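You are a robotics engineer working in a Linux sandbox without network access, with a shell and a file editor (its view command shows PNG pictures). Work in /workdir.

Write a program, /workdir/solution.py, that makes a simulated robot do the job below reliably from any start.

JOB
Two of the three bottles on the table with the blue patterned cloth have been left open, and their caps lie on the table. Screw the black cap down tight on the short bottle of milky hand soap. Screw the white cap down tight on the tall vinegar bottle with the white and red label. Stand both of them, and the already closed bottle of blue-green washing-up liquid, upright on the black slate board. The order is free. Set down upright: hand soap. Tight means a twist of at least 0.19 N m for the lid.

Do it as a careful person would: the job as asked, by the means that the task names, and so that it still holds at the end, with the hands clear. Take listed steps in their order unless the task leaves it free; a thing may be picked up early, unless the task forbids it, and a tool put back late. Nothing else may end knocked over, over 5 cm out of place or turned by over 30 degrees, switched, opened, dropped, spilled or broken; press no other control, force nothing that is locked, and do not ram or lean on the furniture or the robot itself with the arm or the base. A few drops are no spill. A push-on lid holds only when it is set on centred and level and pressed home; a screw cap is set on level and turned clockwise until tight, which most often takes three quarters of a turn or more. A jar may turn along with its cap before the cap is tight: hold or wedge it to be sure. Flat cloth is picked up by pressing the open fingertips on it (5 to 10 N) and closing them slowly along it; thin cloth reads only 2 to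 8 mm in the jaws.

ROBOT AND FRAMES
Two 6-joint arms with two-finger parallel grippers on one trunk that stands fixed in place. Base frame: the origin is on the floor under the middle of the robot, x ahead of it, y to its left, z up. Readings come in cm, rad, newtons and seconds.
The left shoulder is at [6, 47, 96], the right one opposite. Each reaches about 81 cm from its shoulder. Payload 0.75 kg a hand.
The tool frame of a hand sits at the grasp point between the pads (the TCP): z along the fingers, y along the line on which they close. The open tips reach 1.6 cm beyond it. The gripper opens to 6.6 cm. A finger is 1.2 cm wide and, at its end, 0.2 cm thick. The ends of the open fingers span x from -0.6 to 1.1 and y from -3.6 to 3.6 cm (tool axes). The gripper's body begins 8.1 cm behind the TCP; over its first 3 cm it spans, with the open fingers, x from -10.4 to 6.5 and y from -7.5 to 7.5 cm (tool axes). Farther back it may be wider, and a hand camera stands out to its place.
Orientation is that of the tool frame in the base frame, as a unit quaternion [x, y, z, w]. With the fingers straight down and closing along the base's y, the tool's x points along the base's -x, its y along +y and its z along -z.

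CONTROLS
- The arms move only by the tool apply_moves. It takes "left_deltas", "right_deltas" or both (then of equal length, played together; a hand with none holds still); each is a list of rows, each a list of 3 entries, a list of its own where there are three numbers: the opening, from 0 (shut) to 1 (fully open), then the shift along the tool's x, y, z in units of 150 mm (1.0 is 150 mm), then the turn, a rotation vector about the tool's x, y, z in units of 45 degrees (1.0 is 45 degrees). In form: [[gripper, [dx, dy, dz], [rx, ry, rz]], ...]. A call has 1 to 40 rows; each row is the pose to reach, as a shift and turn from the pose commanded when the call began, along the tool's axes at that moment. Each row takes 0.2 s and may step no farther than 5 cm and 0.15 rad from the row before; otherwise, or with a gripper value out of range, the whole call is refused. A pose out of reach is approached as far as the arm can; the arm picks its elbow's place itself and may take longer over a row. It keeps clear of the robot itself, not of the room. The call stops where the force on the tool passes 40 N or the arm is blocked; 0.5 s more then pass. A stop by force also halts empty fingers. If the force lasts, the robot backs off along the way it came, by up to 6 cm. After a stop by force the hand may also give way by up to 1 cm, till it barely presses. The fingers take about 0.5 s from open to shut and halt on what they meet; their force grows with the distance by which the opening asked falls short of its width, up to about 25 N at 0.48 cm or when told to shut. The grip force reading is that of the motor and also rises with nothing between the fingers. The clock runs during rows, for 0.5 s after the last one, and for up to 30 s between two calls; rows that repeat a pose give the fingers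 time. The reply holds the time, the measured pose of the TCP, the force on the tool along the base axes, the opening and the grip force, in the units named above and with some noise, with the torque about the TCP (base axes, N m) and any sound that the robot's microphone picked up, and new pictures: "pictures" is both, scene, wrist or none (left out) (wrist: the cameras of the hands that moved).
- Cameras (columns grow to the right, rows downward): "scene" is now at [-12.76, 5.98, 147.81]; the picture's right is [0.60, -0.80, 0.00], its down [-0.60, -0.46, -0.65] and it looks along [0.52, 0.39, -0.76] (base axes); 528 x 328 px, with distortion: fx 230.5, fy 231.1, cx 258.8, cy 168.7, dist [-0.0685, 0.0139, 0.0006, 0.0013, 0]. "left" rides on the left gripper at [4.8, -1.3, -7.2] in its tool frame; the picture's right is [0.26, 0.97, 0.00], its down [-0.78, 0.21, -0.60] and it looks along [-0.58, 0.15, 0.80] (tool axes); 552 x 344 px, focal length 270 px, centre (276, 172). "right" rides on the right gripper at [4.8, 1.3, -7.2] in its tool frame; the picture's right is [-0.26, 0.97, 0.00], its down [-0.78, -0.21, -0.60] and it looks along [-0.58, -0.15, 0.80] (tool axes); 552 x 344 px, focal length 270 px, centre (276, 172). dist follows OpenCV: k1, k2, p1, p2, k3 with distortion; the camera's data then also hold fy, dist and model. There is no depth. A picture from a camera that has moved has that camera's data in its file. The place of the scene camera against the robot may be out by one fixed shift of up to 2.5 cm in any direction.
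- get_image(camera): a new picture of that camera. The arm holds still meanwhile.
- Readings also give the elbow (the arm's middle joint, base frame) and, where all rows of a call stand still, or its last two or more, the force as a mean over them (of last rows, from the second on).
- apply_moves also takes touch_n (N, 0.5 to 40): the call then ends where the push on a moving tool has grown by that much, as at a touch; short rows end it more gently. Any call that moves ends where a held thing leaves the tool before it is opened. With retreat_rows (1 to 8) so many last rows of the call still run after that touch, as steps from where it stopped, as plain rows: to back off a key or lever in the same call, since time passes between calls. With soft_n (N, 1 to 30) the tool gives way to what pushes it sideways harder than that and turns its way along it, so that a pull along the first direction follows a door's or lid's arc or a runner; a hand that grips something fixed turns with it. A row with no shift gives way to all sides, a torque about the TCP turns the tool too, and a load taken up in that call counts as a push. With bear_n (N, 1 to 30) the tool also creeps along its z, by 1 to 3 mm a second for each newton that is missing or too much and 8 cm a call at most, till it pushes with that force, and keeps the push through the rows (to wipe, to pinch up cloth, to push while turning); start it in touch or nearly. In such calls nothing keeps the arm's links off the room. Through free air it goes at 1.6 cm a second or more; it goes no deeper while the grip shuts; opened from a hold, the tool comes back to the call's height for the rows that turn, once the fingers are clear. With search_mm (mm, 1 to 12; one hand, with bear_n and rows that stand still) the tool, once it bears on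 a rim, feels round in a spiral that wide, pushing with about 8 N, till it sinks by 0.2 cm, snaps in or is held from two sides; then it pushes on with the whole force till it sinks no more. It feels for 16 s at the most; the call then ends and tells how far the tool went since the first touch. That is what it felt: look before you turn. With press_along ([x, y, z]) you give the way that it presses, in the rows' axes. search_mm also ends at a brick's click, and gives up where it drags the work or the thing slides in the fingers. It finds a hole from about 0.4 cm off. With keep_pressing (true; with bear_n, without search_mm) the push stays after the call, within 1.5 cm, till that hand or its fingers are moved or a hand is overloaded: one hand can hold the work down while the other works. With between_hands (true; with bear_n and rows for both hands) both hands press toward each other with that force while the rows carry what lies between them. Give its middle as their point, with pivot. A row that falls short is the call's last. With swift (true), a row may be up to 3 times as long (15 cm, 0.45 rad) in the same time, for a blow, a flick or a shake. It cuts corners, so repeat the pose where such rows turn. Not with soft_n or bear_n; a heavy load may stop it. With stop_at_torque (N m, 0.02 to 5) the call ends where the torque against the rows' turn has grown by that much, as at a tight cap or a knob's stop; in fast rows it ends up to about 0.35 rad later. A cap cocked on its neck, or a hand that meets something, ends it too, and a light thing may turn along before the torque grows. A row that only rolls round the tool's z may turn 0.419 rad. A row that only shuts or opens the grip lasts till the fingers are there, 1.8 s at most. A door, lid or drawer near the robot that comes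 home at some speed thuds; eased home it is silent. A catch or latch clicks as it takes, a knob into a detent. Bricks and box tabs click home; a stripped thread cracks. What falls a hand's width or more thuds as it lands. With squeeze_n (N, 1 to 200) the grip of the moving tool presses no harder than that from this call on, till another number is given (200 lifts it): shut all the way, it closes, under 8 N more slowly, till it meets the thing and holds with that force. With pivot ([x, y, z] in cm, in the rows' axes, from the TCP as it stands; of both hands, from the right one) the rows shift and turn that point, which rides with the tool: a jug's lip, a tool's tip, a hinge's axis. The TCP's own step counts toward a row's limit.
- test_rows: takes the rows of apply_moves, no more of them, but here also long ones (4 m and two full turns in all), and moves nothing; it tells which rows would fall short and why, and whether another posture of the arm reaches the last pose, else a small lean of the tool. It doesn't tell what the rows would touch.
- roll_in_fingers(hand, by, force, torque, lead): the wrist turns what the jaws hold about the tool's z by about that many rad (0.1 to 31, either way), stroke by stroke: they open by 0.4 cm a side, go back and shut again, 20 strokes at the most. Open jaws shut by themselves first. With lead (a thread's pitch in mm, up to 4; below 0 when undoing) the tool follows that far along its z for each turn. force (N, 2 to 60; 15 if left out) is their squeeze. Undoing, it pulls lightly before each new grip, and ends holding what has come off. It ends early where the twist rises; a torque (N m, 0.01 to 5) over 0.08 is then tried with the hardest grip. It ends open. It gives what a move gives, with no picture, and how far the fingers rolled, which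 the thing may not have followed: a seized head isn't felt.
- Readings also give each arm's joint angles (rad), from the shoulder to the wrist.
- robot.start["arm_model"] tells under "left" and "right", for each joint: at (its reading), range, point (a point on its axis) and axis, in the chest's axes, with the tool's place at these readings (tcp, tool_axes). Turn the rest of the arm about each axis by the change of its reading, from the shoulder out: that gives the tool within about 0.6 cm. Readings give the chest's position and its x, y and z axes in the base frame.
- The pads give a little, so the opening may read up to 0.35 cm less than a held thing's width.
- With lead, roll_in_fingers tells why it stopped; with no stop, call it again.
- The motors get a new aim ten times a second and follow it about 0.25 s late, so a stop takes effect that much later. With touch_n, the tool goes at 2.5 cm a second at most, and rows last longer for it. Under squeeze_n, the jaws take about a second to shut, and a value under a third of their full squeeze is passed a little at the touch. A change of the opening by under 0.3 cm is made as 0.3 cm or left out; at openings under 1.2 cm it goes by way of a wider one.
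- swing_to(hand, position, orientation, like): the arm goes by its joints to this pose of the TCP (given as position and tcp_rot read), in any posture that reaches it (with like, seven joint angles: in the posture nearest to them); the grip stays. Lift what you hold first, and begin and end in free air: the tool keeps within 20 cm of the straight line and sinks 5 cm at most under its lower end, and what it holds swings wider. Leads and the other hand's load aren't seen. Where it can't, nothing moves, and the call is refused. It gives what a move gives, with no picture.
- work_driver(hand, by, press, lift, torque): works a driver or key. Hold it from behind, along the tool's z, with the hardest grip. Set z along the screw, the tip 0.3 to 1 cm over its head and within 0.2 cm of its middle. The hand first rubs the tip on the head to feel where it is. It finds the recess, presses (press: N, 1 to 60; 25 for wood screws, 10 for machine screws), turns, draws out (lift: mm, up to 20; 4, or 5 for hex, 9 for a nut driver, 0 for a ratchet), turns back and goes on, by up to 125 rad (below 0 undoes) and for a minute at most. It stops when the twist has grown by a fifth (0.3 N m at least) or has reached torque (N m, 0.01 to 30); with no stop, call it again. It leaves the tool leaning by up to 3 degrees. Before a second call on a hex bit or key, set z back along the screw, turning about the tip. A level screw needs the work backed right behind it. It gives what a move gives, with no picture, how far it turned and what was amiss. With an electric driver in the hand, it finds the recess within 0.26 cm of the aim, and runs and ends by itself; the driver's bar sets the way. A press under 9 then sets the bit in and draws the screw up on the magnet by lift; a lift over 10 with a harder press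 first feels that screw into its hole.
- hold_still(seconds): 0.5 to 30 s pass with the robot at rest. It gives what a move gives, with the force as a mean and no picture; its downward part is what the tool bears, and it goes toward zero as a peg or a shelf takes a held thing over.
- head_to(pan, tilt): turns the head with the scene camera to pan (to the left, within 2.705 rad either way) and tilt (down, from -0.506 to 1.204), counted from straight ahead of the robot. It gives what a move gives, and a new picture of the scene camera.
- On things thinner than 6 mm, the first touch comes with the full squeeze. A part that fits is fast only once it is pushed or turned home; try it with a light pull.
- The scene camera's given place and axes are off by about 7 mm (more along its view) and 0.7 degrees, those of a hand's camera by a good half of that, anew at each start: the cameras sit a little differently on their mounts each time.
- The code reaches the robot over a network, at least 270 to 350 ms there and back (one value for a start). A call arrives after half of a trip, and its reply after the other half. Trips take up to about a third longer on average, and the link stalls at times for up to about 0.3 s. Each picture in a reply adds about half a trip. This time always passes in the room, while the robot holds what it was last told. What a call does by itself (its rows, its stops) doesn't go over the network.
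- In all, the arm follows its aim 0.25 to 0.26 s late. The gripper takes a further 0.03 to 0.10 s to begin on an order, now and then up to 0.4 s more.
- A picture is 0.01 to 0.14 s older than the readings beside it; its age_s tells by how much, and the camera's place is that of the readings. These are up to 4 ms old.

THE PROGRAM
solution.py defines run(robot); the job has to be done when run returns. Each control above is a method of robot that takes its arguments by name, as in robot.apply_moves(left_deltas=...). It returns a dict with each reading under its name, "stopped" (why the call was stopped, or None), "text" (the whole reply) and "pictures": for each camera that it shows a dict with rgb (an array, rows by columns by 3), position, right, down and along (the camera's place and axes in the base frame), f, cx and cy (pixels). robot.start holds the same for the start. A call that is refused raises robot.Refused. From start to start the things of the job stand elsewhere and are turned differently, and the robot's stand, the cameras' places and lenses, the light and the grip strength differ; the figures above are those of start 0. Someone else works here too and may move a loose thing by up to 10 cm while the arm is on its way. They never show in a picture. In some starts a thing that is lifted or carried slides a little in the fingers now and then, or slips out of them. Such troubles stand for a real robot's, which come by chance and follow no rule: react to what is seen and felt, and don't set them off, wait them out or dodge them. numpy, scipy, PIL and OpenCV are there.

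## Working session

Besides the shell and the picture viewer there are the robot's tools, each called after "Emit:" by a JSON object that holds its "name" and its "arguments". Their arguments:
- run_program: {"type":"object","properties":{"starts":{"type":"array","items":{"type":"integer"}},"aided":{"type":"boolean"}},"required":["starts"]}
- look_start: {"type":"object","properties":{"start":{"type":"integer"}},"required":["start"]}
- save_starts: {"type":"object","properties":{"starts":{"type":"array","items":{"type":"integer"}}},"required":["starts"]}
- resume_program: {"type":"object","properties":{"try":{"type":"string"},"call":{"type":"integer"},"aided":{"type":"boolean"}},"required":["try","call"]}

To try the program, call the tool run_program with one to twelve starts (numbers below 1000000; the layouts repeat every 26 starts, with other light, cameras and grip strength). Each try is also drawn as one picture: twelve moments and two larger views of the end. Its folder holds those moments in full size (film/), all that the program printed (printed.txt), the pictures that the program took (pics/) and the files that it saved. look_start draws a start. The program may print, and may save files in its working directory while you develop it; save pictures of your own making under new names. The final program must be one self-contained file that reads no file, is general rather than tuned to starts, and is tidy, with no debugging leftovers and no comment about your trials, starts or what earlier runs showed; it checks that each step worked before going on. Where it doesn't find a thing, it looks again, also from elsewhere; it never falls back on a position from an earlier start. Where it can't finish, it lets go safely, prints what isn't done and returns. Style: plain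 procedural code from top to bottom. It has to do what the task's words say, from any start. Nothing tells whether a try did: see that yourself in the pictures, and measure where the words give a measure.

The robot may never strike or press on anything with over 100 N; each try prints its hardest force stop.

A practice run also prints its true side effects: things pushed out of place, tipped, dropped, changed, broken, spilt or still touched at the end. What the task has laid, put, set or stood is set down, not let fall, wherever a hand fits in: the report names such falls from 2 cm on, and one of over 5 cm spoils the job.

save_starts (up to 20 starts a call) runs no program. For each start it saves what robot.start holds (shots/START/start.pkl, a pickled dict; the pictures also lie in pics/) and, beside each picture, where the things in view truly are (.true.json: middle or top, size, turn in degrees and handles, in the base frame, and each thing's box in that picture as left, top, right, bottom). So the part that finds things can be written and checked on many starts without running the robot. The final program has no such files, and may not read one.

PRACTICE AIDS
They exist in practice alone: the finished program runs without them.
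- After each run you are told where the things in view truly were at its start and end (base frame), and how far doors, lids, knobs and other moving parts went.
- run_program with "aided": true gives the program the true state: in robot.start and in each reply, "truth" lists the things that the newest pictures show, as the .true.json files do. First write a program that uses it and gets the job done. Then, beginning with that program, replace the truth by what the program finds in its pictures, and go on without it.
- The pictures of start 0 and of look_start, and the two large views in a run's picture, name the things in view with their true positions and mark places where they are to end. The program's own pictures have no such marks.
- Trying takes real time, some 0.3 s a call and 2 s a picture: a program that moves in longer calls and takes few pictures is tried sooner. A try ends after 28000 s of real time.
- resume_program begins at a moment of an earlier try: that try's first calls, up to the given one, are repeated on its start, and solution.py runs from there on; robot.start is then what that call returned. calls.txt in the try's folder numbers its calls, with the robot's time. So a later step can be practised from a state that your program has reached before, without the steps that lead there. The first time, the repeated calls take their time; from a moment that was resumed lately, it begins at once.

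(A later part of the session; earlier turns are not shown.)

Emit:
{"name": "run_program", "arguments": {"starts": [3,5,6,7,8,9,10,11], "aided": true}}

```text
start 3: the program ran to its end; ended at 610 s after 228 calls; force stops 0; side effects: none; picture: runs/026_start3/film.png
truly, at the start (base frame, cm): washing-up liquid bottle middle [30.1, 12.0, 84.8], turned 43.0 degrees; slate board middle [62.7, 8.7, 75.8], turned 7.0 degrees; hand soap bottle middle [37.0, 24.0, 82.8], turned 0.0 degrees; vinegar cleaner bottle middle [29.9, 0.1, 88.3], turned 114.0 degrees; lid middle [30.1, 12.0, 94.2], turned 43.0 degrees; lid middle [27.0, -7.0, 75.7], turned 0.0 degrees; lid middle [27.0, 27.0, 75.7], turned 0.0 degrees
truly, at the end (base frame, cm): washing-up liquid bottle middle [69.4, 9.3, 86.6], turned 67.0 degrees; slate board middle [62.7, 8.7, 75.8], turned 7.0 degrees; hand soap bottle middle [59.5, 7.7, 84.6], turned 21.0 degrees; vinegar cleaner bottle middle [50.2, 6.3, 90.1], turned 114.0 degrees
[34.5, -14.8, 88.3] tilt 1 yaw 115.0
== checkpoint 168 held
[170 450s] held cap [-0.16 -0.01  0.12  0.05] 0.68 
[170 450s] top vinegar [ 0.33  0.48 -0.03 -0.  ] 0.56  true [34.5, -14.9, 88.3] tilt 1 yaw 115.0
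[174 456s]   descended [0.01 0.04 0.02] 
[175 460s] set vinegar [-0.53  0.13  0.83] lid [34.3, -15.3, 101.7] t5 y90.0  true [34.3, -15.1, 88.3] tilt 1 yaw 114.0
[178 464s] top vinegar [ 0.   -0.28  0.27  0.  ] 0.52  true [34.4, -15.0, 88.3] tilt 1 yaw 114.0
[178 464s] cap on neck vinegar lid [34.5, -15.2, 101.6] t1 y90.0  true [34.4, -15.0, 88.3] tilt 1 yaw 114.0
[182 470s]   descended [ 0.04 -0.03  0.11] 
[183 472s] regripped vinegar 2.85  true [34.4, -15.0, 88.3] tilt 1 yaw 114.0
   [184] stopped: stopped in row 34 (right hand): the torque grew by the amount asked; the commanded pose is now the measured one
[187 485s] tighten [0.31 0.32 0.57] 2.82 
[187 485s] turned vinegar 4.75 True [-0.28  0.23 27.19] lid [34.5, -15.2, 101.3] t1 y178.0  true [34.5, -15.0, 88.3] tilt 1 yaw 113.0
== checkpoint 192 step
[193 501s] move vinegar left 0.30 [ 35.3  -14.65  -1.57] [50.3   7.85 -1.57] 9.82  true [34.4, -14.7, 88.3] tilt 0 yaw 113.0
[195 510s] confirm vinegar [-0.45  0.25  0.  ] 0.61 False  true [34.4, -14.7, 88.3] tilt 0 yaw 113.0
[197 513s] confirm vinegar [0.1  0.42 0.  ] 0.67 True  true [34.4, -14.7, 88.3] tilt 0 yaw 113.0
[197 513s] top vinegar [ 0.05  0.18 -0.01 -0.  ] 0.63  true [34.4, -14.7, 88.3] tilt 0 yaw 113.0
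[199 517s] gripped vinegar 2.22 [ 0.02 -0.19 22.68]  true [34.5, -14.8, 88.3] tilt 0 yaw 113.0
[202 523s] carry vinegar 2.22 [0.01 0.02 0.59]  true [37.9, -5.3, 91.6] tilt 2 yaw 114.0
[203 526s] carry vinegar 2.22 [-0.32  0.23  0.77]  true [48.2, 5.2, 93.2] tilt 2 yaw 114.0
[204 528s] carry vinegar 2.22 [ 0.04 -0.08  0.04]  true [50.1, 6.5, 92.5] tilt 2 yaw 114.0
[207 532s]   descended [ 0.04 -0.02  0.05] 
[208 535s] down vinegar [ 0.05 -0.11 -0.12] 2.19  true [50.1, 6.5, 90.1] tilt 1 yaw 114.0
[211 540s] confirm vinegar [ 0.35 -1.    0.  ] 0.74 True  true [50.2, 6.3, 90.1] tilt 0 yaw 114.0
[211 540s] top vinegar [-0.24  0.5  -0.14 -0.  ] 0.59  true [50.2, 6.3, 90.1] tilt 0 yaw 114.0
== checkpoint 211 step
[228 610s] final washing-up liquid [-0.28 -0.15  0.  ] 0.20 2.49  true [69.4, 9.3, 86.6] tilt 0 yaw 67.0
[228 610s] final hand soap [ 0.06 -0.16  0.  ] 0.30 2.60  true [59.5, 7.7, 84.6] tilt 0 yaw 21.0
[228 610s] final vinegar [-0.05 -0.25  0.  ] 0.61 2.21  true [50.2, 6.3, 90.1] tilt 0 yaw 114.0
Done.
real 2058 [(178, 1802), (50, 195)]

start 5: the program ran to its end; ended at 589 s after 216 calls; force stops 0; side effects: none; picture: runs/026_start5/film.png
truly, at the start (base frame, cm): washing-up liquid bottle middle [30.9, -5.0, 84.8], turned 122.0 degrees; slate board middle [62.3, -5.2, 75.8], turned -179.0 degrees; hand soap bottle middle [42.0, 14.0, 82.8], turned 0.0 degrees; vinegar cleaner bottle middle [40.3, -6.9, 88.3], turned -78.0 degrees; lid middle [30.9, -5.0, 94.2], turned 122.0 degrees; lid middle [32.0, 17.0, 75.7], turned 0.0 degrees; lid middle [32.0, -17.0, 75.7], turned 0.0 degrees
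truly, at the end (base frame, cm): washing-up liquid bottle middle [67.2, -5.0, 86.6], turned 102.0 degrees; slate board middle [62.3, -5.2, 75.8], turned -179.0 degrees; hand soap bottle middle [57.1, -4.3, 84.6], turned 11.0 degrees; vinegar cleaner bottle middle [49.6, -6.6, 90.1], turned -83.0 degrees
430s]   descended [-0.01 -0.04  0.08] 
[160 434s] set vinegar [ 0.42 -0.02  0.59] lid [25.1, -8.0, 101.7] t8 y-58.0  true [25.2, -8.2, 88.3] tilt 1 yaw -79.0
[161 436s] set vinegar [0.67 0.05 0.61] lid [25.3, -7.9, 101.7] t7 y-58.0  true [25.3, -8.1, 88.3] tilt 1 yaw -79.0
[164 441s] top vinegar [0.4  0.34 0.42 0.  ] 0.48  true [25.2, -8.2, 88.4] tilt 1 yaw -79.0
[164 441s] cap on neck vinegar lid [25.2, -7.9, 101.7] t1 y-57.0  true [25.2, -8.2, 88.4] tilt 1 yaw -79.0
[168 447s]   descended [0.03 0.06 0.07] 
[169 449s] regripped vinegar 2.79  true [25.2, -8.3, 88.5] tilt 1 yaw -79.0
   [170] stopped: stopped in row 33 (right hand): the torque grew by the amount asked; the commanded pose is now the measured one
[174 463s] tighten [0.27 0.32 0.5  0.63] 2.79 
[174 463s] turned vinegar 4.83 True [-0.3   0.05 27.  ] lid [25.3, -8.0, 101.3] t0 y28.0  true [25.2, -8.0, 88.3] tilt 0 yaw -83.0
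== checkpoint 179 step
[180 479s] move vinegar right 0.30 [24.93 -7.58 -0.17] [48.93 -6.08 -0.17] 14.41  true [25.1, -8.0, 88.3] tilt 0 yaw -83.0
[182 489s] confirm vinegar [ 0.05 -0.36  0.  ] 0.60 True  true [25.1, -8.0, 88.3] tilt 0 yaw -83.0
[182 489s] top vinegar [-0.84  0.26 -0.05  0.  ] 0.30  true [25.1, -8.0, 88.3] tilt 0 yaw -83.0
[184 492s] confirm vinegar [-0.09  0.05  0.  ] 0.56 True  true [25.1, -8.0, 88.3] tilt 0 yaw -83.0
[184 492s] top vinegar [-0.61  0.18 -0.04  0.  ] 0.37  true [25.1, -8.0, 88.3] tilt 0 yaw -83.0
[187 498s] gripped vinegar 2.32 [ 0.11  0.02 22.76]  true [25.1, -8.0, 88.3] tilt 0 yaw -83.0
[190 504s] carry vinegar 2.32 [-0.25 -0.11  0.17]  true [35.8, -8.0, 91.4] tilt 1 yaw -84.0
[191 506s] carry vinegar 2.32 [ 0.12  0.03 -0.11]  true [46.6, -7.4, 92.3] tilt 1 yaw -83.0
[192 508s] carry vinegar 2.32 [-0.    0.12 -0.02]  true [49.6, -6.3, 92.4] tilt 0 yaw -84.0
[195 512s]   descended [-0.03 -0.1  -0.01] 
[196 515s] down vinegar [ 0.01 -0.18 -0.13] 2.32  true [49.6, -6.6, 90.1] tilt 0 yaw -83.0
[199 520s] confirm vinegar [-1.25  0.14 -0.  ] 0.35 True  true [49.6, -6.6, 90.1] tilt 0 yaw -83.0
[199 520s] top vinegar [ 0.59 -0.08  0.11 -0.  ] 0.33  true [49.6, -6.6, 90.1] tilt 0 yaw -83.0
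== checkpoint 199 step
[216 589s] final washing-up liquid [-0.59 -0.01  0.  ] 0.32 2.56  true [67.2, -5.0, 86.6] tilt 0 yaw 102.0
[216 589s] final hand soap [-0.17 -0.12  0.  ] 0.50 2.91  true [57.1, -4.3, 84.6] tilt 0 yaw 11.0
[216 589s] final vinegar [ 1.32 -0.18  0.  ] 0.62 2.03  true [49.6, -6.6, 90.1] tilt 0 yaw -83.0
Done.
real 1254 [(169, 1068), (47, 133)]

start 6: the program ran to its end; ended at 619 s after 230 calls; force stops 0; side effects: none; picture: runs/026_start6/film.png
truly, at the start (base frame, cm): washing-up liquid bottle middle [33.1, -16.2, 84.8], turned -87.0 degrees; slate board middle [63.4, -12.4, 75.8], turned 1.0 degrees; hand soap bottle middle [42.0, 4.0, 82.8], turned 0.0 degrees; vinegar cleaner bottle middle [42.0, -24.0, 88.3], turned 0.0 degrees; lid middle [33.1, -16.2, 94.2], turned -87.0 degrees; lid middle [32.0, -27.0, 75.7], turned 0.0 degrees; lid middle [32.0, 7.0, 75.7], turned 0.0 degrees
truly, at the end (base frame, cm): washing-up liquid bottle middle [70.6, -13.5, 86.6], turned -104.0 degrees; slate board middle [63.4, -12.4, 75.8], turned 1.0 degrees; hand soap bottle middle [60.8, -12.4, 84.6], turned -52.0 degrees; vinegar cleaner bottle middle [51.7, -12.1, 90.1], turned -6.0 degrees; lid middle [51.7, -12.1, 103.0], turned -94.0 degrees
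14.7, 88.3] tilt 1 yaw 0.0
== checkpoint 171 held
[173 463s] held cap [-0.23 -0.02  0.12  0.03] 0.68 
[173 463s] top vinegar [ 0.3   0.19  0.05 -0.  ] 0.63  true [34.7, -14.8, 88.3] tilt 1 yaw 0.0
[177 470s]   descended [-0.01  0.04  0.11] 
[178 473s] set vinegar [0.63 0.15 0.75] lid [35.3, -14.8, 101.8] t11 y-178.0  true [34.9, -14.7, 88.3] tilt 2 yaw 0.0
[181 478s] top vinegar [ 0.21 -0.08  0.19  0.  ] 0.52  true [34.8, -14.9, 88.3] tilt 1 yaw 0.0
[181 478s] cap on neck vinegar lid [35.0, -15.0, 101.6] t1 y-178.0  true [34.8, -14.9, 88.3] tilt 1 yaw 0.0
[185 483s]   descended [-0.08  0.03  0.06] 
[186 485s] regripped vinegar 2.79  true [34.7, -14.9, 88.3] tilt 1 yaw -1.0
   [187] stopped: stopped in row 34 (right hand): the torque grew by the amount asked; the commanded pose is now the measured one
[190 497s] tighten [0.32 0.44 0.69] 2.79 
[190 497s] turned vinegar 4.84 True [-0.41  0.21 27.18] lid [34.7, -14.8, 101.3] t1 y-95.0  true [34.7, -14.7, 88.3] tilt 1 yaw -7.0
== checkpoint 195 step
[196 512s] move vinegar right 0.30 [ 34.97 -14.42  -0.35] [ 51.47 -11.42  -0.35] 6.21  true [34.6, -14.5, 88.3] tilt 0 yaw -6.0
[198 523s] confirm vinegar [-0.34  0.29  0.  ] 0.69 True  true [34.6, -14.5, 88.3] tilt 0 yaw -6.0
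[198 523s] top vinegar [-0.31  0.2  -0.22  0.  ] 0.62  true [34.6, -14.5, 88.3] tilt 0 yaw -6.0
[200 526s] confirm vinegar [ 0.01 -0.07  0.  ] 0.64 True  true [34.6, -14.5, 88.3] tilt 0 yaw -6.0
[200 526s] top vinegar [ 0.06  0.03 -0.29  0.  ] 0.66  true [34.6, -14.5, 88.3] tilt 0 yaw -6.0
[202 530s] gripped vinegar 2.17 [ 0.09 -0.03 22.84]  true [34.6, -14.5, 88.3] tilt 0 yaw -6.0
[205 536s] carry vinegar 2.17 [-0.17  0.2   0.13]  true [45.4, -14.7, 92.3] tilt 1 yaw -6.0
[206 538s] carry vinegar 2.16 [ 0.09  0.13 -0.02]  true [51.7, -12.0, 92.2] tilt 0 yaw -5.0
[209 542s]   descended [-0.02 -0.05  0.1 ] 
[210 544s] down vinegar [0.07 0.04 0.09] 2.16  true [51.7, -12.1, 90.1] tilt 0 yaw -6.0
[213 550s] confirm vinegar [ 0.13 -0.25  0.  ] 0.55 True  true [51.7, -12.1, 90.1] tilt 0 yaw -6.0
[213 550s] top vinegar [-0.74  0.34  0.    0.  ] 0.46  true [51.7, -12.1, 90.1] tilt 0 yaw -6.0
== checkpoint 213 step
[230 619s] final washing-up liquid [-0.25  0.24  0.  ] 0.27 1.61  true [70.6, -13.5, 86.6] tilt 0 yaw -104.0
[230 619s] final hand soap [0.23 0.03 0.  ] 0.42 3.10  true [60.8, -12.4, 84.6] tilt 0 yaw -52.0
[230 619s] final vinegar [ 0.47 -0.16  0.  ] 0.62 2.89  true [51.7, -12.1, 90.1] tilt 0 yaw -6.0
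Done.
real 1470 [(179, 1279), (51, 141)]

start 7: the program ran to its end; ended at 689 s after 243 calls; force stops 0; side effects: none; picture: runs/026_start7/film.png
truly, at the start (base frame, cm): washing-up liquid bottle middle [28.1, 2.5, 84.8], turned -65.0 degrees; slate board middle [60.7, -2.9, 75.8], turned 171.0 degrees; hand soap bottle middle [42.0, 14.0, 82.8], turned 0.0 degrees; vinegar cleaner bottle middle [32.2, -7.1, 88.3], turned 53.0 degrees; lid middle [28.1, 2.5, 94.2], turned -65.0 degrees; lid middle [32.0, 17.0, 75.7], turned 0.0 degrees; lid middle [32.0, -17.0, 75.7], turned 0.0 degrees
truly, at the end (base frame, cm): washing-up liquid bottle middle [61.4, -2.7, 86.6], turned -57.0 degrees; slate board middle [60.7, -2.9, 75.8], turned 171.0 degrees; hand soap bottle middle [52.5, -1.2, 84.6], turned -3.0 degrees; vinegar cleaner bottle middle [46.8, -3.3, 90.1], turned 41.0 degrees
  0.09 14.3 ]  true [24.9, -8.7, 88.3] tilt 1 yaw 54.0
== checkpoint 182 held
[184 530s] held cap [ 0.09 -0.03  0.08 -0.02] 0.72 
[184 530s] top vinegar [ 0.17 -0.41  0.08  0.  ] 0.65  true [24.9, -8.7, 88.3] tilt 1 yaw 54.0
[188 536s]   descended [0.05 0.02 0.23] 
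[189 539s] set vinegar [0.44 0.03 0.66] lid [25.1, -8.8, 101.7] t7 y-58.0  true [25.0, -8.7, 88.3] tilt 1 yaw 53.0
[192 544s] top vinegar [0.19 0.13 0.25 0.  ] 0.53  true [25.0, -8.7, 88.3] tilt 1 yaw 53.0
[192 544s] cap on neck vinegar lid [25.1, -8.8, 101.6] t1 y-68.0  true [25.0, -8.7, 88.3] tilt 1 yaw 53.0
[196 550s]   descended [ 0.12 -0.05  0.22] 
[197 552s] regripped vinegar 2.81  true [25.0, -8.7, 88.3] tilt 1 yaw 53.0
   [198] stopped: stopped in row 34 (right hand): the torque grew by the amount asked; the commanded pose is now the measured one
[203 566s] tighten [0.32 0.31 0.34 0.32 0.54] 2.79 
[203 566s] turned vinegar 5.05 True [-0.13  0.17 27.35] lid [25.0, -8.7, 101.3] t1 y10.0  true [25.1, -8.3, 88.3] tilt 1 yaw 42.0
== checkpoint 208 step
[209 583s] move vinegar left 0.30 [25.16 -8.56 -0.35] [46.16 -2.56 -0.35] 44.80  true [25.1, -8.0, 88.3] tilt 0 yaw 42.0
[211 593s] confirm vinegar [0.18 0.91 0.  ] 0.69 True  true [25.1, -8.0, 88.3] tilt 0 yaw 42.0
[211 593s] top vinegar [-0.77  0.09 -0.04  0.  ] 0.53  true [25.1, -8.0, 88.3] tilt 0 yaw 42.0
[213 596s] confirm vinegar [ 0.25 -0.05  0.  ] 0.69 True  true [25.1, -8.0, 88.3] tilt 0 yaw 42.0
[213 596s] top vinegar [-0.09  0.06 -0.02  0.  ] 0.57  true [25.1, -8.0, 88.3] tilt 0 yaw 42.0
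[215 600s] gripped vinegar 2.27 [ 0.01 -0.16 22.87]  true [25.1, -8.1, 88.3] tilt 0 yaw 42.0
[218 606s] carry vinegar 2.27 [ 0.04 -0.    0.67]  true [36.1, -9.3, 92.5] tilt 1 yaw 42.0
[219 609s] carry vinegar 2.27 [ 0.05 -0.15  0.01]  true [46.6, -3.4, 92.2] tilt 1 yaw 41.0
[222 613s]   descended [ 0.04  0.09 -0.03] 
[223 616s] down vinegar [0.05 0.02 0.08] 2.27  true [46.7, -3.2, 90.1] tilt 1 yaw 41.0
[226 622s] confirm vinegar [ 0.59 -0.5   0.  ] 0.60 True  true [46.8, -3.3, 90.1] tilt 0 yaw 41.0
[226 622s] top vinegar [-0.39  0.53 -0.02  0.  ] 0.39  true [46.8, -3.3, 90.1] tilt 0 yaw 41.0
== checkpoint 226 step
[243 689s] final washing-up liquid [ 0.58 -0.37  0.  ] 0.61 2.62  true [61.4, -2.7, 86.6] tilt 0 yaw -57.0
[243 689s] final hand soap [ 0.03 -0.21  0.  ] 0.48 3.24  true [52.5, -1.2, 84.6] tilt 0 yaw -3.0
[243 689s] final vinegar [ 0.22 -0.34  0.  ] 0.63 1.05  true [46.8, -3.3, 90.1] tilt 0 yaw 41.0
Done.
real 1314 [(184, 1109), (59, 151)]

start 8: the program ran to its end; ended at 600 s after 223 calls; force stops 0; side effects: none; picture: runs/026_start8/film.png
truly, at the start (base frame, cm): washing-up liquid bottle middle [39.2, 15.2, 84.8], turned -70.0 degrees; slate board middle [63.8, 12.6, 75.8], turned -174.0 degrees; hand soap bottle middle [37.0, 29.0, 82.8], turned 0.0 degrees; vinegar cleaner bottle middle [28.9, 3.4, 88.3], turned -179.0 degrees; lid middle [39.2, 15.2, 94.2], turned -70.0 degrees; lid middle [27.0, 32.0, 75.7], turned 0.0 degrees
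truly, at the end (base frame, cm): washing-up liquid bottle middle [71.1, 13.5, 86.6], turned -59.0 degrees; slate board middle [63.8, 12.6, 75.8], turned -174.0 degrees; hand soap bottle middle [61.3, 12.9, 84.6], turned 11.0 degrees; vinegar cleaner bottle middle [51.7, 11.2, 90.1], turned 172.0 degrees; lid middle [51.7, 11.2, 103.0], turned 175.0 degrees
, 88.3] tilt 0 yaw -180.0
== checkpoint 163 held
[165 436s] held cap [ 0.09  0.    0.12 -0.04] 0.57 
[165 436s] top vinegar [-0.01 -0.03  0.14  0.  ] 0.61  true [30.5, 11.5, 88.3] tilt 0 yaw -180.0
[169 442s]   descended [0.06 0.04 0.05] 
[170 446s] set vinegar [ 0.32 -0.17  1.  ] lid [30.8, 11.4, 101.6] t0 y92.0  true [30.7, 11.5, 88.3] tilt 0 yaw 179.0
[173 450s] top vinegar [ 0.19 -0.25  0.39 -0.  ] 0.44  true [30.6, 11.5, 88.3] tilt 0 yaw 180.0
[173 450s] cap on neck vinegar lid [30.6, 11.6, 101.6] t0 y92.0  true [30.6, 11.5, 88.3] tilt 0 yaw 180.0
[177 456s]   descended [-0.05  0.04 -0.18] 
[178 458s] regripped vinegar 2.82  true [30.6, 11.6, 88.3] tilt 0 yaw 180.0
   [179] stopped: stopped in row 34 (left hand): the torque grew by the amount asked; the commanded pose is now the measured one
[184 475s] tighten [0.32 0.36 0.36 0.38 0.49] 2.71 
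[184 475s] turned vinegar 5.09 True [ 0.29  0.2  27.01] lid [30.3, 11.6, 101.3] t1 y174.0  true [30.5, 11.6, 88.3] tilt 1 yaw 172.0
== checkpoint 189 step
[190 495s] move vinegar left 0.30 [30.61 11.48 -1.57] [51.61 11.48 -1.57] 6.89  true [30.6, 11.5, 88.3] tilt 0 yaw 172.0
[192 504s] confirm vinegar [-0.01 -0.11  0.  ] 0.73 True  true [30.6, 11.5, 88.3] tilt 0 yaw 172.0
[192 504s] top vinegar [-0.05  0.29 -0.01  0.  ] 0.68  true [30.6, 11.5, 88.3] tilt 0 yaw 172.0
[194 507s] confirm vinegar [-0.15 -0.61  0.  ] 0.75 True  true [30.6, 11.5, 88.3] tilt 0 yaw 172.0
[194 507s] top vinegar [ 0.12  0.52 -0.03  0.  ] 0.68  true [30.6, 11.5, 88.3] tilt 0 yaw 172.0
[196 512s] gripped vinegar 2.11 [ 0.18 -0.09 22.87]  true [30.7, 11.5, 88.3] tilt 0 yaw 172.0
[198 516s] carry vinegar 2.11 [ 0.01 -0.15 -0.14]  true [41.1, 11.2, 92.2] tilt 1 yaw 173.0
[199 519s] carry vinegar 2.11 [-0.06 -0.14 -0.04]  true [51.6, 11.1, 92.4] tilt 1 yaw 172.0
[202 523s]   descended [ 0.08  0.09 -0.01] 
[203 526s] down vinegar [ 0.06 -0.06 -0.07] 2.11  true [51.8, 11.3, 90.1] tilt 0 yaw 172.0
[206 531s] confirm vinegar [ 0.01 -0.26  0.  ] 0.88 True  true [51.7, 11.2, 90.1] tilt 0 yaw 172.0
[206 531s] top vinegar [ 0.1   0.71  0.08 -0.  ] 0.74  true [51.7, 11.2, 90.1] tilt 0 yaw 172.0
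== checkpoint 206 step
[223 600s] final washing-up liquid [-1.3  -0.03 -0.  ] 0.17 2.63  true [71.1, 13.5, 86.6] tilt 0 yaw -59.0
[223 600s] final hand soap [-0.16 -0.21  0.  ] 0.39 3.23  true [61.3, 12.9, 84.6] tilt 0 yaw 11.0
[223 600s] final vinegar [-0.16 -0.68  0.  ] 0.45 2.50  true [51.7, 11.2, 90.1] tilt 0 yaw 172.0
Done.
real 1526 [(173, 1306), (50, 158)]

start 9: the program ran to its end; ended at 718 s after 263 calls; force stops 0; side effects: none; picture: runs/026_start9/film.png
truly, at the start (base frame, cm): washing-up liquid bottle middle [36.2, 6.2, 84.8], turned 157.0 degrees; slate board middle [59.0, 5.0, 75.8], turned 0.0 degrees; hand soap bottle middle [37.0, 19.0, 82.8], turned 0.0 degrees; vinegar cleaner bottle middle [32.8, -2.9, 88.3], turned -99.0 degrees; lid middle [36.2, 6.2, 94.2], turned 157.0 degrees; lid middle [27.0, 22.0, 75.7], turned 0.0 degrees; lid middle [27.0, -12.0, 75.7], turned 0.0 degrees
truly, at the end (base frame, cm): washing-up liquid bottle middle [66.7, 5.9, 86.6], turned 175.0 degrees; slate board middle [59.0, 5.0, 75.8], turned 0.0 degrees; hand soap bottle middle [57.1, 5.5, 84.6], turned -2.0 degrees; vinegar cleaner bottle middle [49.3, 5.0, 90.1], turned -100.0 degrees
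[182 500s] held cap [ 0.02 -0.08  0.21 -0.01] 0.69 
[182 500s] top vinegar [-0.09  0.15 -0.04 -0.  ] 0.64  true [35.6, -14.8, 88.3] tilt 1 yaw -98.0
[186 506s]   descended [ 0.01  0.   -0.18] 
[187 509s] set vinegar [0.48 0.09 0.68] lid [35.7, -14.8, 101.7] t9 y81.0  true [35.7, -14.8, 88.3] tilt 0 yaw -98.0
[190 514s] top vinegar [ 0.36  0.01  0.34 -0.  ] 0.49  true [35.7, -14.8, 88.3] tilt 0 yaw -98.0
[190 514s] cap on neck vinegar lid [35.6, -14.9, 101.6] t0 y75.0  true [35.7, -14.8, 88.3] tilt 0 yaw -98.0
[194 520s]   descended [-0.04 -0.01 -0.01] 
[195 521s] regripped vinegar 2.78  true [35.7, -14.9, 88.3] tilt 1 yaw -98.0
   [196] stopped: stopped in row 34 (right hand): the torque grew by the amount asked; the commanded pose is now the measured one
[199 533s] tighten [0.34 0.33 0.52] 2.78 
[199 533s] turned vinegar 4.81 True [-0.28  0.05 27.14] lid [35.5, -15.0, 101.3] t1 y162.0  true [35.6, -14.9, 88.3] tilt 1 yaw -100.0
== checkpoint 204 step
[205 550s] move vinegar right 0.30 [ 35.39 -14.62   0.35] [47.39  4.88  0.35] 7.77  true [35.7, -14.8, 88.3] tilt 0 yaw -100.0
[207 561s] confirm vinegar [0.09 0.06 0.  ] 0.41 True  true [35.7, -14.8, 88.3] tilt 0 yaw -100.0
[207 561s] top vinegar [-0.69 -0.28 -0.15 -0.  ] 0.34  true [35.7, -14.8, 88.3] tilt 0 yaw -100.0
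[209 564s] confirm vinegar [-0.33  0.03  0.  ] 0.59 True  true [35.7, -14.8, 88.3] tilt 0 yaw -100.0
[209 564s] top vinegar [-0.75 -0.57  0.11  0.  ] 0.43  true [35.7, -14.8, 88.3] tilt 0 yaw -100.0
[211 568s] gripped vinegar 2.40 [-0.15  0.15 22.81]  true [35.7, -14.8, 88.3] tilt 0 yaw -100.0
[213 573s] carry vinegar 2.40 [-0.16  0.2  -0.14]  true [41.4, -3.9, 92.1] tilt 1 yaw -100.0
[214 576s] carry vinegar 2.40 [ 0.1  -0.06 -0.05]  true [49.1, 4.8, 92.1] tilt 0 yaw -101.0
[217 580s]   descended [0.03 0.05 0.04] 
[218 582s] down vinegar [ 0.05 -0.    0.08] 2.40  true [49.2, 4.9, 90.1] tilt 1 yaw -100.0
[221 587s] confirm vinegar [1.77 1.25 0.  ] 0.42 True  true [49.3, 5.0, 90.1] tilt 0 yaw -100.0
Trouble: the vinegar is not where it was.
[221 587s] trouble washi [66.7, 5.9, 86.6] t0; slate [59.0, 5.0, 75.8] t0; hand  [57.1, 5.5, 84.6] t0; vineg [49.3, 5.0, 90.1] t0; lid [49.3, 5.0, 103.0] t0; lid [57.1, 5.5, 92.0] t0; lid [66.7, 5.9, 96.0] t0 
[256 703s] slate [57.5  5.5] -0.50 0.28 
Trouble: the slate is not to be seen.
[256 703s] trouble washi [66.7, 5.9, 86.6] t0; slate [59.0, 5.0, 75.8] t0; hand  [57.1, 5.5, 84.6] t0; vineg [49.3, 5.0, 90.1] t0 
Done.
real 2055 [(200, 1802), (62, 205)]

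start 10: the program ran to its end; ended at 398 s after 114 calls; force stops 0; side effects: none; picture: runs/026_start10/film.png
truly, at the start (base frame, cm): washing-up liquid bottle middle [32.0, 11.3, 84.8], turned -26.0 degrees; slate board middle [64.7, 9.2, 75.8], turned 179.0 degrees; hand soap bottle middle [42.0, 24.0, 82.8], turned 0.0 degrees; vinegar cleaner bottle middle [36.2, 2.7, 88.3], turned 67.0 degrees; lid middle [32.0, 11.3, 94.2], turned -26.0 degrees; lid middle [32.0, 27.0, 75.7], turned 0.0 degrees
truly, at the end (base frame, cm): washing-up liquid bottle middle [32.0, 11.3, 84.8], turned -26.0 degrees; slate board middle [64.7, 9.2, 75.8], turned 179.0 degrees; hand soap bottle middle [42.0, 24.0, 82.8], turned 0.0 degrees; vinegar cleaner bottle middle [36.2, 2.7, 88.3], turned 67.0 degrees; lid middle [32.0, 11.3, 94.2], turned -26.0 degrees; lid middle [32.0, 27.0, 75.7], turned 0.0 degrees
 [ 2.79 -4.88 -0.  ] 0.17 True  true [32.0, 11.3, 84.8] tilt 0 yaw -26.0
Trouble: the washing-up liquid is not where it was.
[34 119s] trouble washi [32.0, 11.3, 84.8] t0; slate [64.7, 9.2, 75.8] t0; hand  [42.0, 24.0, 82.8] t0; vineg [36.2, 2.7, 88.3] t0; lid [32.0, 11.3, 94.2] t0; lid [32.0, 27.0, 75.7] t0; lid [32.0, -7.0, 75.7] t0 
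[68 234s] slate [63.5  9. ] -0.50 0.53 
[68 234s] found washing-up liquid [32.35 10.98 74.97] 0.55  true [32.0, 11.3, 84.8] tilt 0 yaw -26.0
[68 234s] found hand soap [42.37 23.81 74.97] 0.56  true [42.0, 24.0, 82.8] tilt 0 yaw 0.0
[68 234s] found vinegar [36.54  2.36 74.97] 0.42  true [36.2, 2.7, 88.3] tilt 0 yaw 67.0
[68 234s] found black cap [32.24 26.68 74.97] 0.55 
[68 234s] found white cap [32.29 -7.25 74.97] 0.57 
== checkpoint 68 located
[68 234s] move washing-up liquid left 0.30 [32.35 10.98 -1.05] [69.85 10.98 -0.87] 59.61  true [32.0, 11.3, 84.8] tilt 0 yaw -26.0
[70 249s] confirm washing-up liquid [ 1.91  1.69 -0.  ] 0.15 True  true [32.0, 11.3, 84.8] tilt 0 yaw -26.0
Trouble: the washing-up liquid is not where it was.
[70 249s] trouble washi [32.0, 11.3, 84.8] t0; slate [64.7, 9.2, 75.8] t0; hand  [42.0, 24.0, 82.8] t0; vineg [36.2, 2.7, 88.3] t0; lid [32.0, 11.3, 94.2] t0; lid [32.0, 27.0, 75.7] t0; lid [32.0, -7.0, 75.7] t0 
[105 360s] slate [64.   9.5] -0.50 0.66 
[105 360s] found washing-up liquid [32.37 10.96 74.97] 0.60  true [32.0, 11.3, 84.8] tilt 0 yaw -26.0
[105 360s] found hand soap [42.55 23.77 74.97] 0.58  true [42.0, 24.0, 82.8] tilt 0 yaw 0.0
[105 360s] found vinegar [36.54  2.44 74.97] 0.47  true [36.2, 2.7, 88.3] tilt 0 yaw 67.0
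[105 360s] found black cap [32.15 26.73 74.97] 0.43 
[105 360s] found white cap [32.28 -7.2  74.97] 0.68 
== checkpoint 105 located
[105 360s] move washing-up liquid left 0.30 [32.37 10.96 -1.05] [69.87 10.96 -0.87] 60.14  true [32.0, 11.3, 84.8] tilt 0 yaw -26.0
[107 376s] confirm washing-up liquid [-0.45  1.47 -0.  ] 0.14 True  true [32.0, 11.3, 84.8] tilt 0 yaw -26.0
Trouble: the washing-up liquid is not where it was.
[107 376s] trouble washi [32.0, 11.3, 84.8] t0; slate [64.7, 9.2, 75.8] t0; hand  [42.0, 24.0, 82.8] t0; vineg [36.2, 2.7, 88.3] t0; lid [32.0, 11.3, 94.2] t0; lid [32.0, 27.0, 75.7] t0; lid [32.0, -7.0, 75.7] t0 
Not done: the hand soap is not capped tight; the vinegar is not capped tight; the washing-up liquid does not stand on the slate; the hand soap does not stand on the slate; the vinegar does not stand on the slate.
real 601 [(73, 454), (41, 91)]

start 11: the program ran to its end; ended at 595 s after 190 calls; force stops 0; side effects: none; picture: runs/026_start11/film.png
truly, at the start (base frame, cm): washing-up liquid bottle middle [36.6, 1.7, 84.8], turned -33.0 degrees; slate board middle [59.0, 0.0, 75.8], turned 0.0 degrees; hand soap bottle middle [37.0, 14.0, 82.8], turned 0.0 degrees; vinegar cleaner bottle middle [28.0, -6.6, 88.3], turned 179.0 degrees; lid middle [36.6, 1.7, 94.2], turned -33.0 degrees; lid middle [27.0, 17.0, 75.7], turned 0.0 degrees; lid middle [27.0, -17.0, 75.7], turned 0.0 degrees
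truly, at the end (base frame, cm): washing-up liquid bottle middle [64.1, 0.7, 86.6], turned -23.0 degrees; slate board middle [59.0, 0.0, 75.8], turned 0.0 degrees; hand soap bottle middle [39.6, 13.8, 82.8], turned -3.0 degrees; vinegar cleaner bottle middle [28.0, -6.6, 88.3], turned -180.0 degrees; lid middle [39.6, 13.8, 90.2], turned 176.0 degrees
.0
   [102] stopped: stopped in row 34 (left hand): the torque grew by the amount asked; the commanded pose is now the measured one
[105 294s] tighten [0.39 0.33 0.67] 2.84 
[105 294s] turned hand soap 4.79 True [ 0.    0.05 16.29] lid [39.6, 13.8, 90.3] t0 y176.0  true [39.6, 13.8, 82.8] tilt 0 yaw -3.0
Trouble: the right arm has no free way.
[109 302s] trouble washi [64.1, 0.7, 86.6] t0; slate [59.0, 0.0, 75.8] t0; hand  [39.6, 13.8, 82.8] t0; vineg [28.0, -6.6, 88.3] t0; lid [39.6, 13.8, 90.2] t0; lid [64.1, 0.7, 96.0] t0; lid [27.0, -17.0, 75.7] t0 
[144 425s] slate [57.5  1. ] -0.50 0.58 
[144 425s] found washing-up liquid [63.91  1.12 76.71] 0.29  true [64.1, 0.7, 86.6] tilt 0 yaw -23.0
[144 425s] found hand soap [39.01 14.07 74.91] 0.49  true [39.6, 13.8, 82.8] tilt 0 yaw -3.0
[144 425s] found vinegar [27.7  -6.3  74.91] 0.53  true [28.0, -6.6, 88.3] tilt 0 yaw -180.0
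[144 425s] found white cap [ 26.9  -16.9   74.91] 0.70 
== checkpoint 144 located
[144 425s] move hand soap left 0.30 [39.01 14.07 -0.52] [54.01  0.57 -0.35] 16.62  true [39.6, 13.8, 82.8] tilt 0 yaw -3.0
[146 441s] confirm hand soap [-1.4  1.3  0. ] 0.56 True  true [39.6, 13.8, 82.8] tilt 0 yaw -3.0
Trouble: the hand soap is not where it was.
[146 441s] trouble washi [64.1, 0.7, 86.6] t0; slate [59.0, 0.0, 75.8] t0; hand  [39.6, 13.8, 82.8] t0; vineg [28.0, -6.6, 88.3] t0; lid [39.6, 13.8, 90.2] t0; lid [64.1, 0.7, 96.0] t0; lid [27.0, -17.0, 75.7] t0 
[181 554s] slate [57.5  1. ] -0.50 0.59 
[181 554s] found washing-up liquid [63.98  1.27 76.71] 0.25  true [64.1, 0.7, 86.6] tilt 0 yaw -23.0
[181 554s] found hand soap [39.08 14.07 74.91] 0.50  true [39.6, 13.8, 82.8] tilt 0 yaw -3.0
[181 554s] found vinegar [27.69 -6.24 74.91] 0.52  true [28.0, -6.6, 88.3] tilt 0 yaw -180.0
[181 554s] found white cap [ 26.84 -16.71  74.91] 0.67 
== checkpoint 181 located
[181 554s] move hand soap left 0.30 [39.08 14.07 -0.52] [54.08  0.57 -0.35] 15.84  true [39.6, 13.8, 82.8] tilt 0 yaw -3.0
[183 570s] confirm hand soap [-1.44  1.26  0.  ] 0.61 True  true [39.6, 13.8, 82.8] tilt 0 yaw -3.0
Trouble: the hand soap is not where it was.
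[183 570s] trouble washi [64.1, 0.7, 86.6] t0; slate [59.0, 0.0, 75.8] t0; hand  [39.6, 13.8, 82.8] t0; vineg [28.0, -6.6, 88.3] t0; lid [39.6, 13.8, 90.2] t0; lid [64.1, 0.7, 96.0] t0; lid [27.0, -17.0, 75.7] t0 
Not done: the vinegar is not capped tight; the hand soap does not stand on the slate; the vinegar does not stand on the slate.
real 1019 [(136, 823), (54, 122)]
```

```bash
cd /workdir/runs; grep -H "MOVED\|Trouble\|stopped\|sound\|heard" 026_*/printed.txt | grep -v "torque grew" | cut -c1-220; echo; grep -H "confirm\|\] top" 026_*/printed.txt | awk '{print}' | sed 's/printed.txt://' | cut -c1-150 | python3 -c "
import sys,re
for l in sys.stdin:
    m=re.search(r'\[\s*(-?[\d.]+)\s+(-?[\d.]+)\s+(-?[\d.]+)[^\]]*\] ([\d.]+)',l)
    d=(float(m[1])**2+float(m[2])**2)**.5; s=float(m[4])
    if d>1.0 or s<0.4: print(l.rstrip())
"
```

```text
026_start10/printed.txt:Trouble: the washing-up liquid is not where it was.
026_start10/printed.txt:Trouble: the washing-up liquid is not where it was.
026_start10/printed.txt:Trouble: the washing-up liquid is not where it was.
026_start11/printed.txt:Trouble: the right arm has no free way.
026_start11/printed.txt:Trouble: the hand soap is not where it was.
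026_start11/printed.txt:Trouble: the hand soap is not where it was.
026_start7/printed.txt:Trouble: the right arm has no free way.
026_start9/printed.txt:Trouble: row 1 steps farther than a row can; nothing moved.
026_start9/printed.txt:Trouble: the vinegar is not where it was.
026_start9/printed.txt:Trouble: the slate is not to be seen.

026_start10/[34 119s] confirm washing-up liquid [ 2.79 -4.88 -0.  ] 0.17 True  true [32.0, 11.3, 84.8] tilt 0 yaw -26.0
026_start10/[70 249s] confirm washing-up liquid [ 1.91  1.69 -0.  ] 0.15 True  true [32.0, 11.3, 84.8] tilt 0 yaw -26.0
026_start10/[107 376s] confirm washing-up liquid [-0.45  1.47 -0.  ] 0.14 True  true [32.0, 11.3, 84.8] tilt 0 yaw -26.0
026_start11/[36 131s] confirm washing-up liquid [-1.17  1.15  0.  ] 0.37 True  true [36.6, 1.7, 84.8] tilt 0 yaw -33.0
026_start11/[38 134s] confirm washing-up liquid [-0.25 -0.08  0.  ] 0.37 True  true [36.6, 1.7, 84.8] tilt 0 yaw -33.0
026_start11/[52 161s] confirm washing-up liquid [ 0.31 -0.31  0.  ] 0.26 True  true [64.1, 0.7, 86.6] tilt 0 yaw -23.0
026_start11/[55 177s] confirm hand soap [-0.85  0.69  0.  ] 0.81 True  true [37.0, 14.0, 82.8] tilt 0 yaw 0.0
026_start11/[146 441s] confirm hand soap [-1.4  1.3  0. ] 0.56 True  true [39.6, 13.8, 82.8] tilt 0 yaw -3.0
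026_start11/[183 570s] confirm hand soap [-1.44  1.26  0.  ] 0.61 True  true [39.6, 13.8, 82.8] tilt 0 yaw -3.0
026_start3/[34 124s] confirm washing-up liquid [-0.15  0.79  0.  ] 0.32 True  true [30.1, 12.0, 84.8] tilt 0 yaw 43.0
026_start3/[36 127s] confirm washing-up liquid [-0.11  0.88  0.  ] 0.32 True  true [30.1, 12.0, 84.8] tilt 0 yaw 43.0
026_start3/[51 158s] confirm washing-up liquid [ 0.82 -0.65  0.  ] 0.67 True  true [69.4, 9.3, 86.6] tilt 0 yaw 67.0
026_start3/[211 540s] confirm vinegar [ 0.35 -1.    0.  ] 0.74 True  true [50.2, 6.3, 90.1] tilt 0 yaw 114.0
026_start5/[37 136s] top washing-up liquid [-0.17 -0.58  0.35 -0.  ] 0.34  true [30.9, -5.0, 84.8] tilt 0 yaw 122.0
026_start5/[56 177s] top washing-up liquid [-0.11 -0.06  0.1   0.  ] 0.34  true [67.2, -5.0, 86.6] tilt 0 yaw 102.0
026_start5/[116 329s] confirm hand soap [ 0.4  -0.45  0.  ] 0.31 True  true [57.1, -4.3, 84.6] tilt 0 yaw 11.0
026_start5/[182 489s] top vinegar [-0.84  0.26 -0.05  0.  ] 0.30  true [25.1, -8.0, 88.3] tilt 0 yaw -83.0
026_start5/[184 492s] top vinegar [-0.61  0.18 -0.04  0.  ] 0.37  true [25.1, -8.0, 88.3] tilt 0 yaw -83.0
026_start5/[199 520s] confirm vinegar [-1.25  0.14 -0.  ] 0.35 True  true [49.6, -6.6, 90.1] tilt 0 yaw -83.0
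026_start5/[199 520s] top vinegar [ 0.59 -0.08  0.11 -0.  ] 0.33  true [49.6, -6.6, 90.1] tilt 0 yaw -83.0
026_start7/[36 135s] confirm washing-up liquid [-0.22  1.17  0.  ] 0.37 True  true [28.1, 2.5, 84.8] tilt 0 yaw -65.0
026_start7/[38 138s] confirm washing-up liquid [-0.28  0.94  0.  ] 0.32 True  true [28.1, 2.5, 84.8] tilt 0 yaw -65.0
026_start7/[38 138s] top washing-up liquid [ 0.34 -1.12  0.26 -0.  ] 0.48  true [28.1, 2.5, 84.8] tilt 0 yaw -65.0
026_start7/[53 169s] confirm washing-up liquid [-0.25  0.96  0.  ] 0.28 True  true [61.4, -2.7, 86.6] tilt 0 yaw -57.0
026_start7/[226 622s] top vinegar [-0.39  0.53 -0.02  0.  ] 0.39  true [46.8, -3.3, 90.1] tilt 0 yaw 41.0
026_start9/[207 561s] top vinegar [-0.69 -0.28 -0.15 -0.  ] 0.34  true [35.7, -14.8, 88.3] tilt 0 yaw -100.0
026_start9/[221 587s] confirm vinegar [1.77 1.25 0.  ] 0.42 True  true [49.3, 5.0, 90.1] tilt 0 yaw -100.0
```

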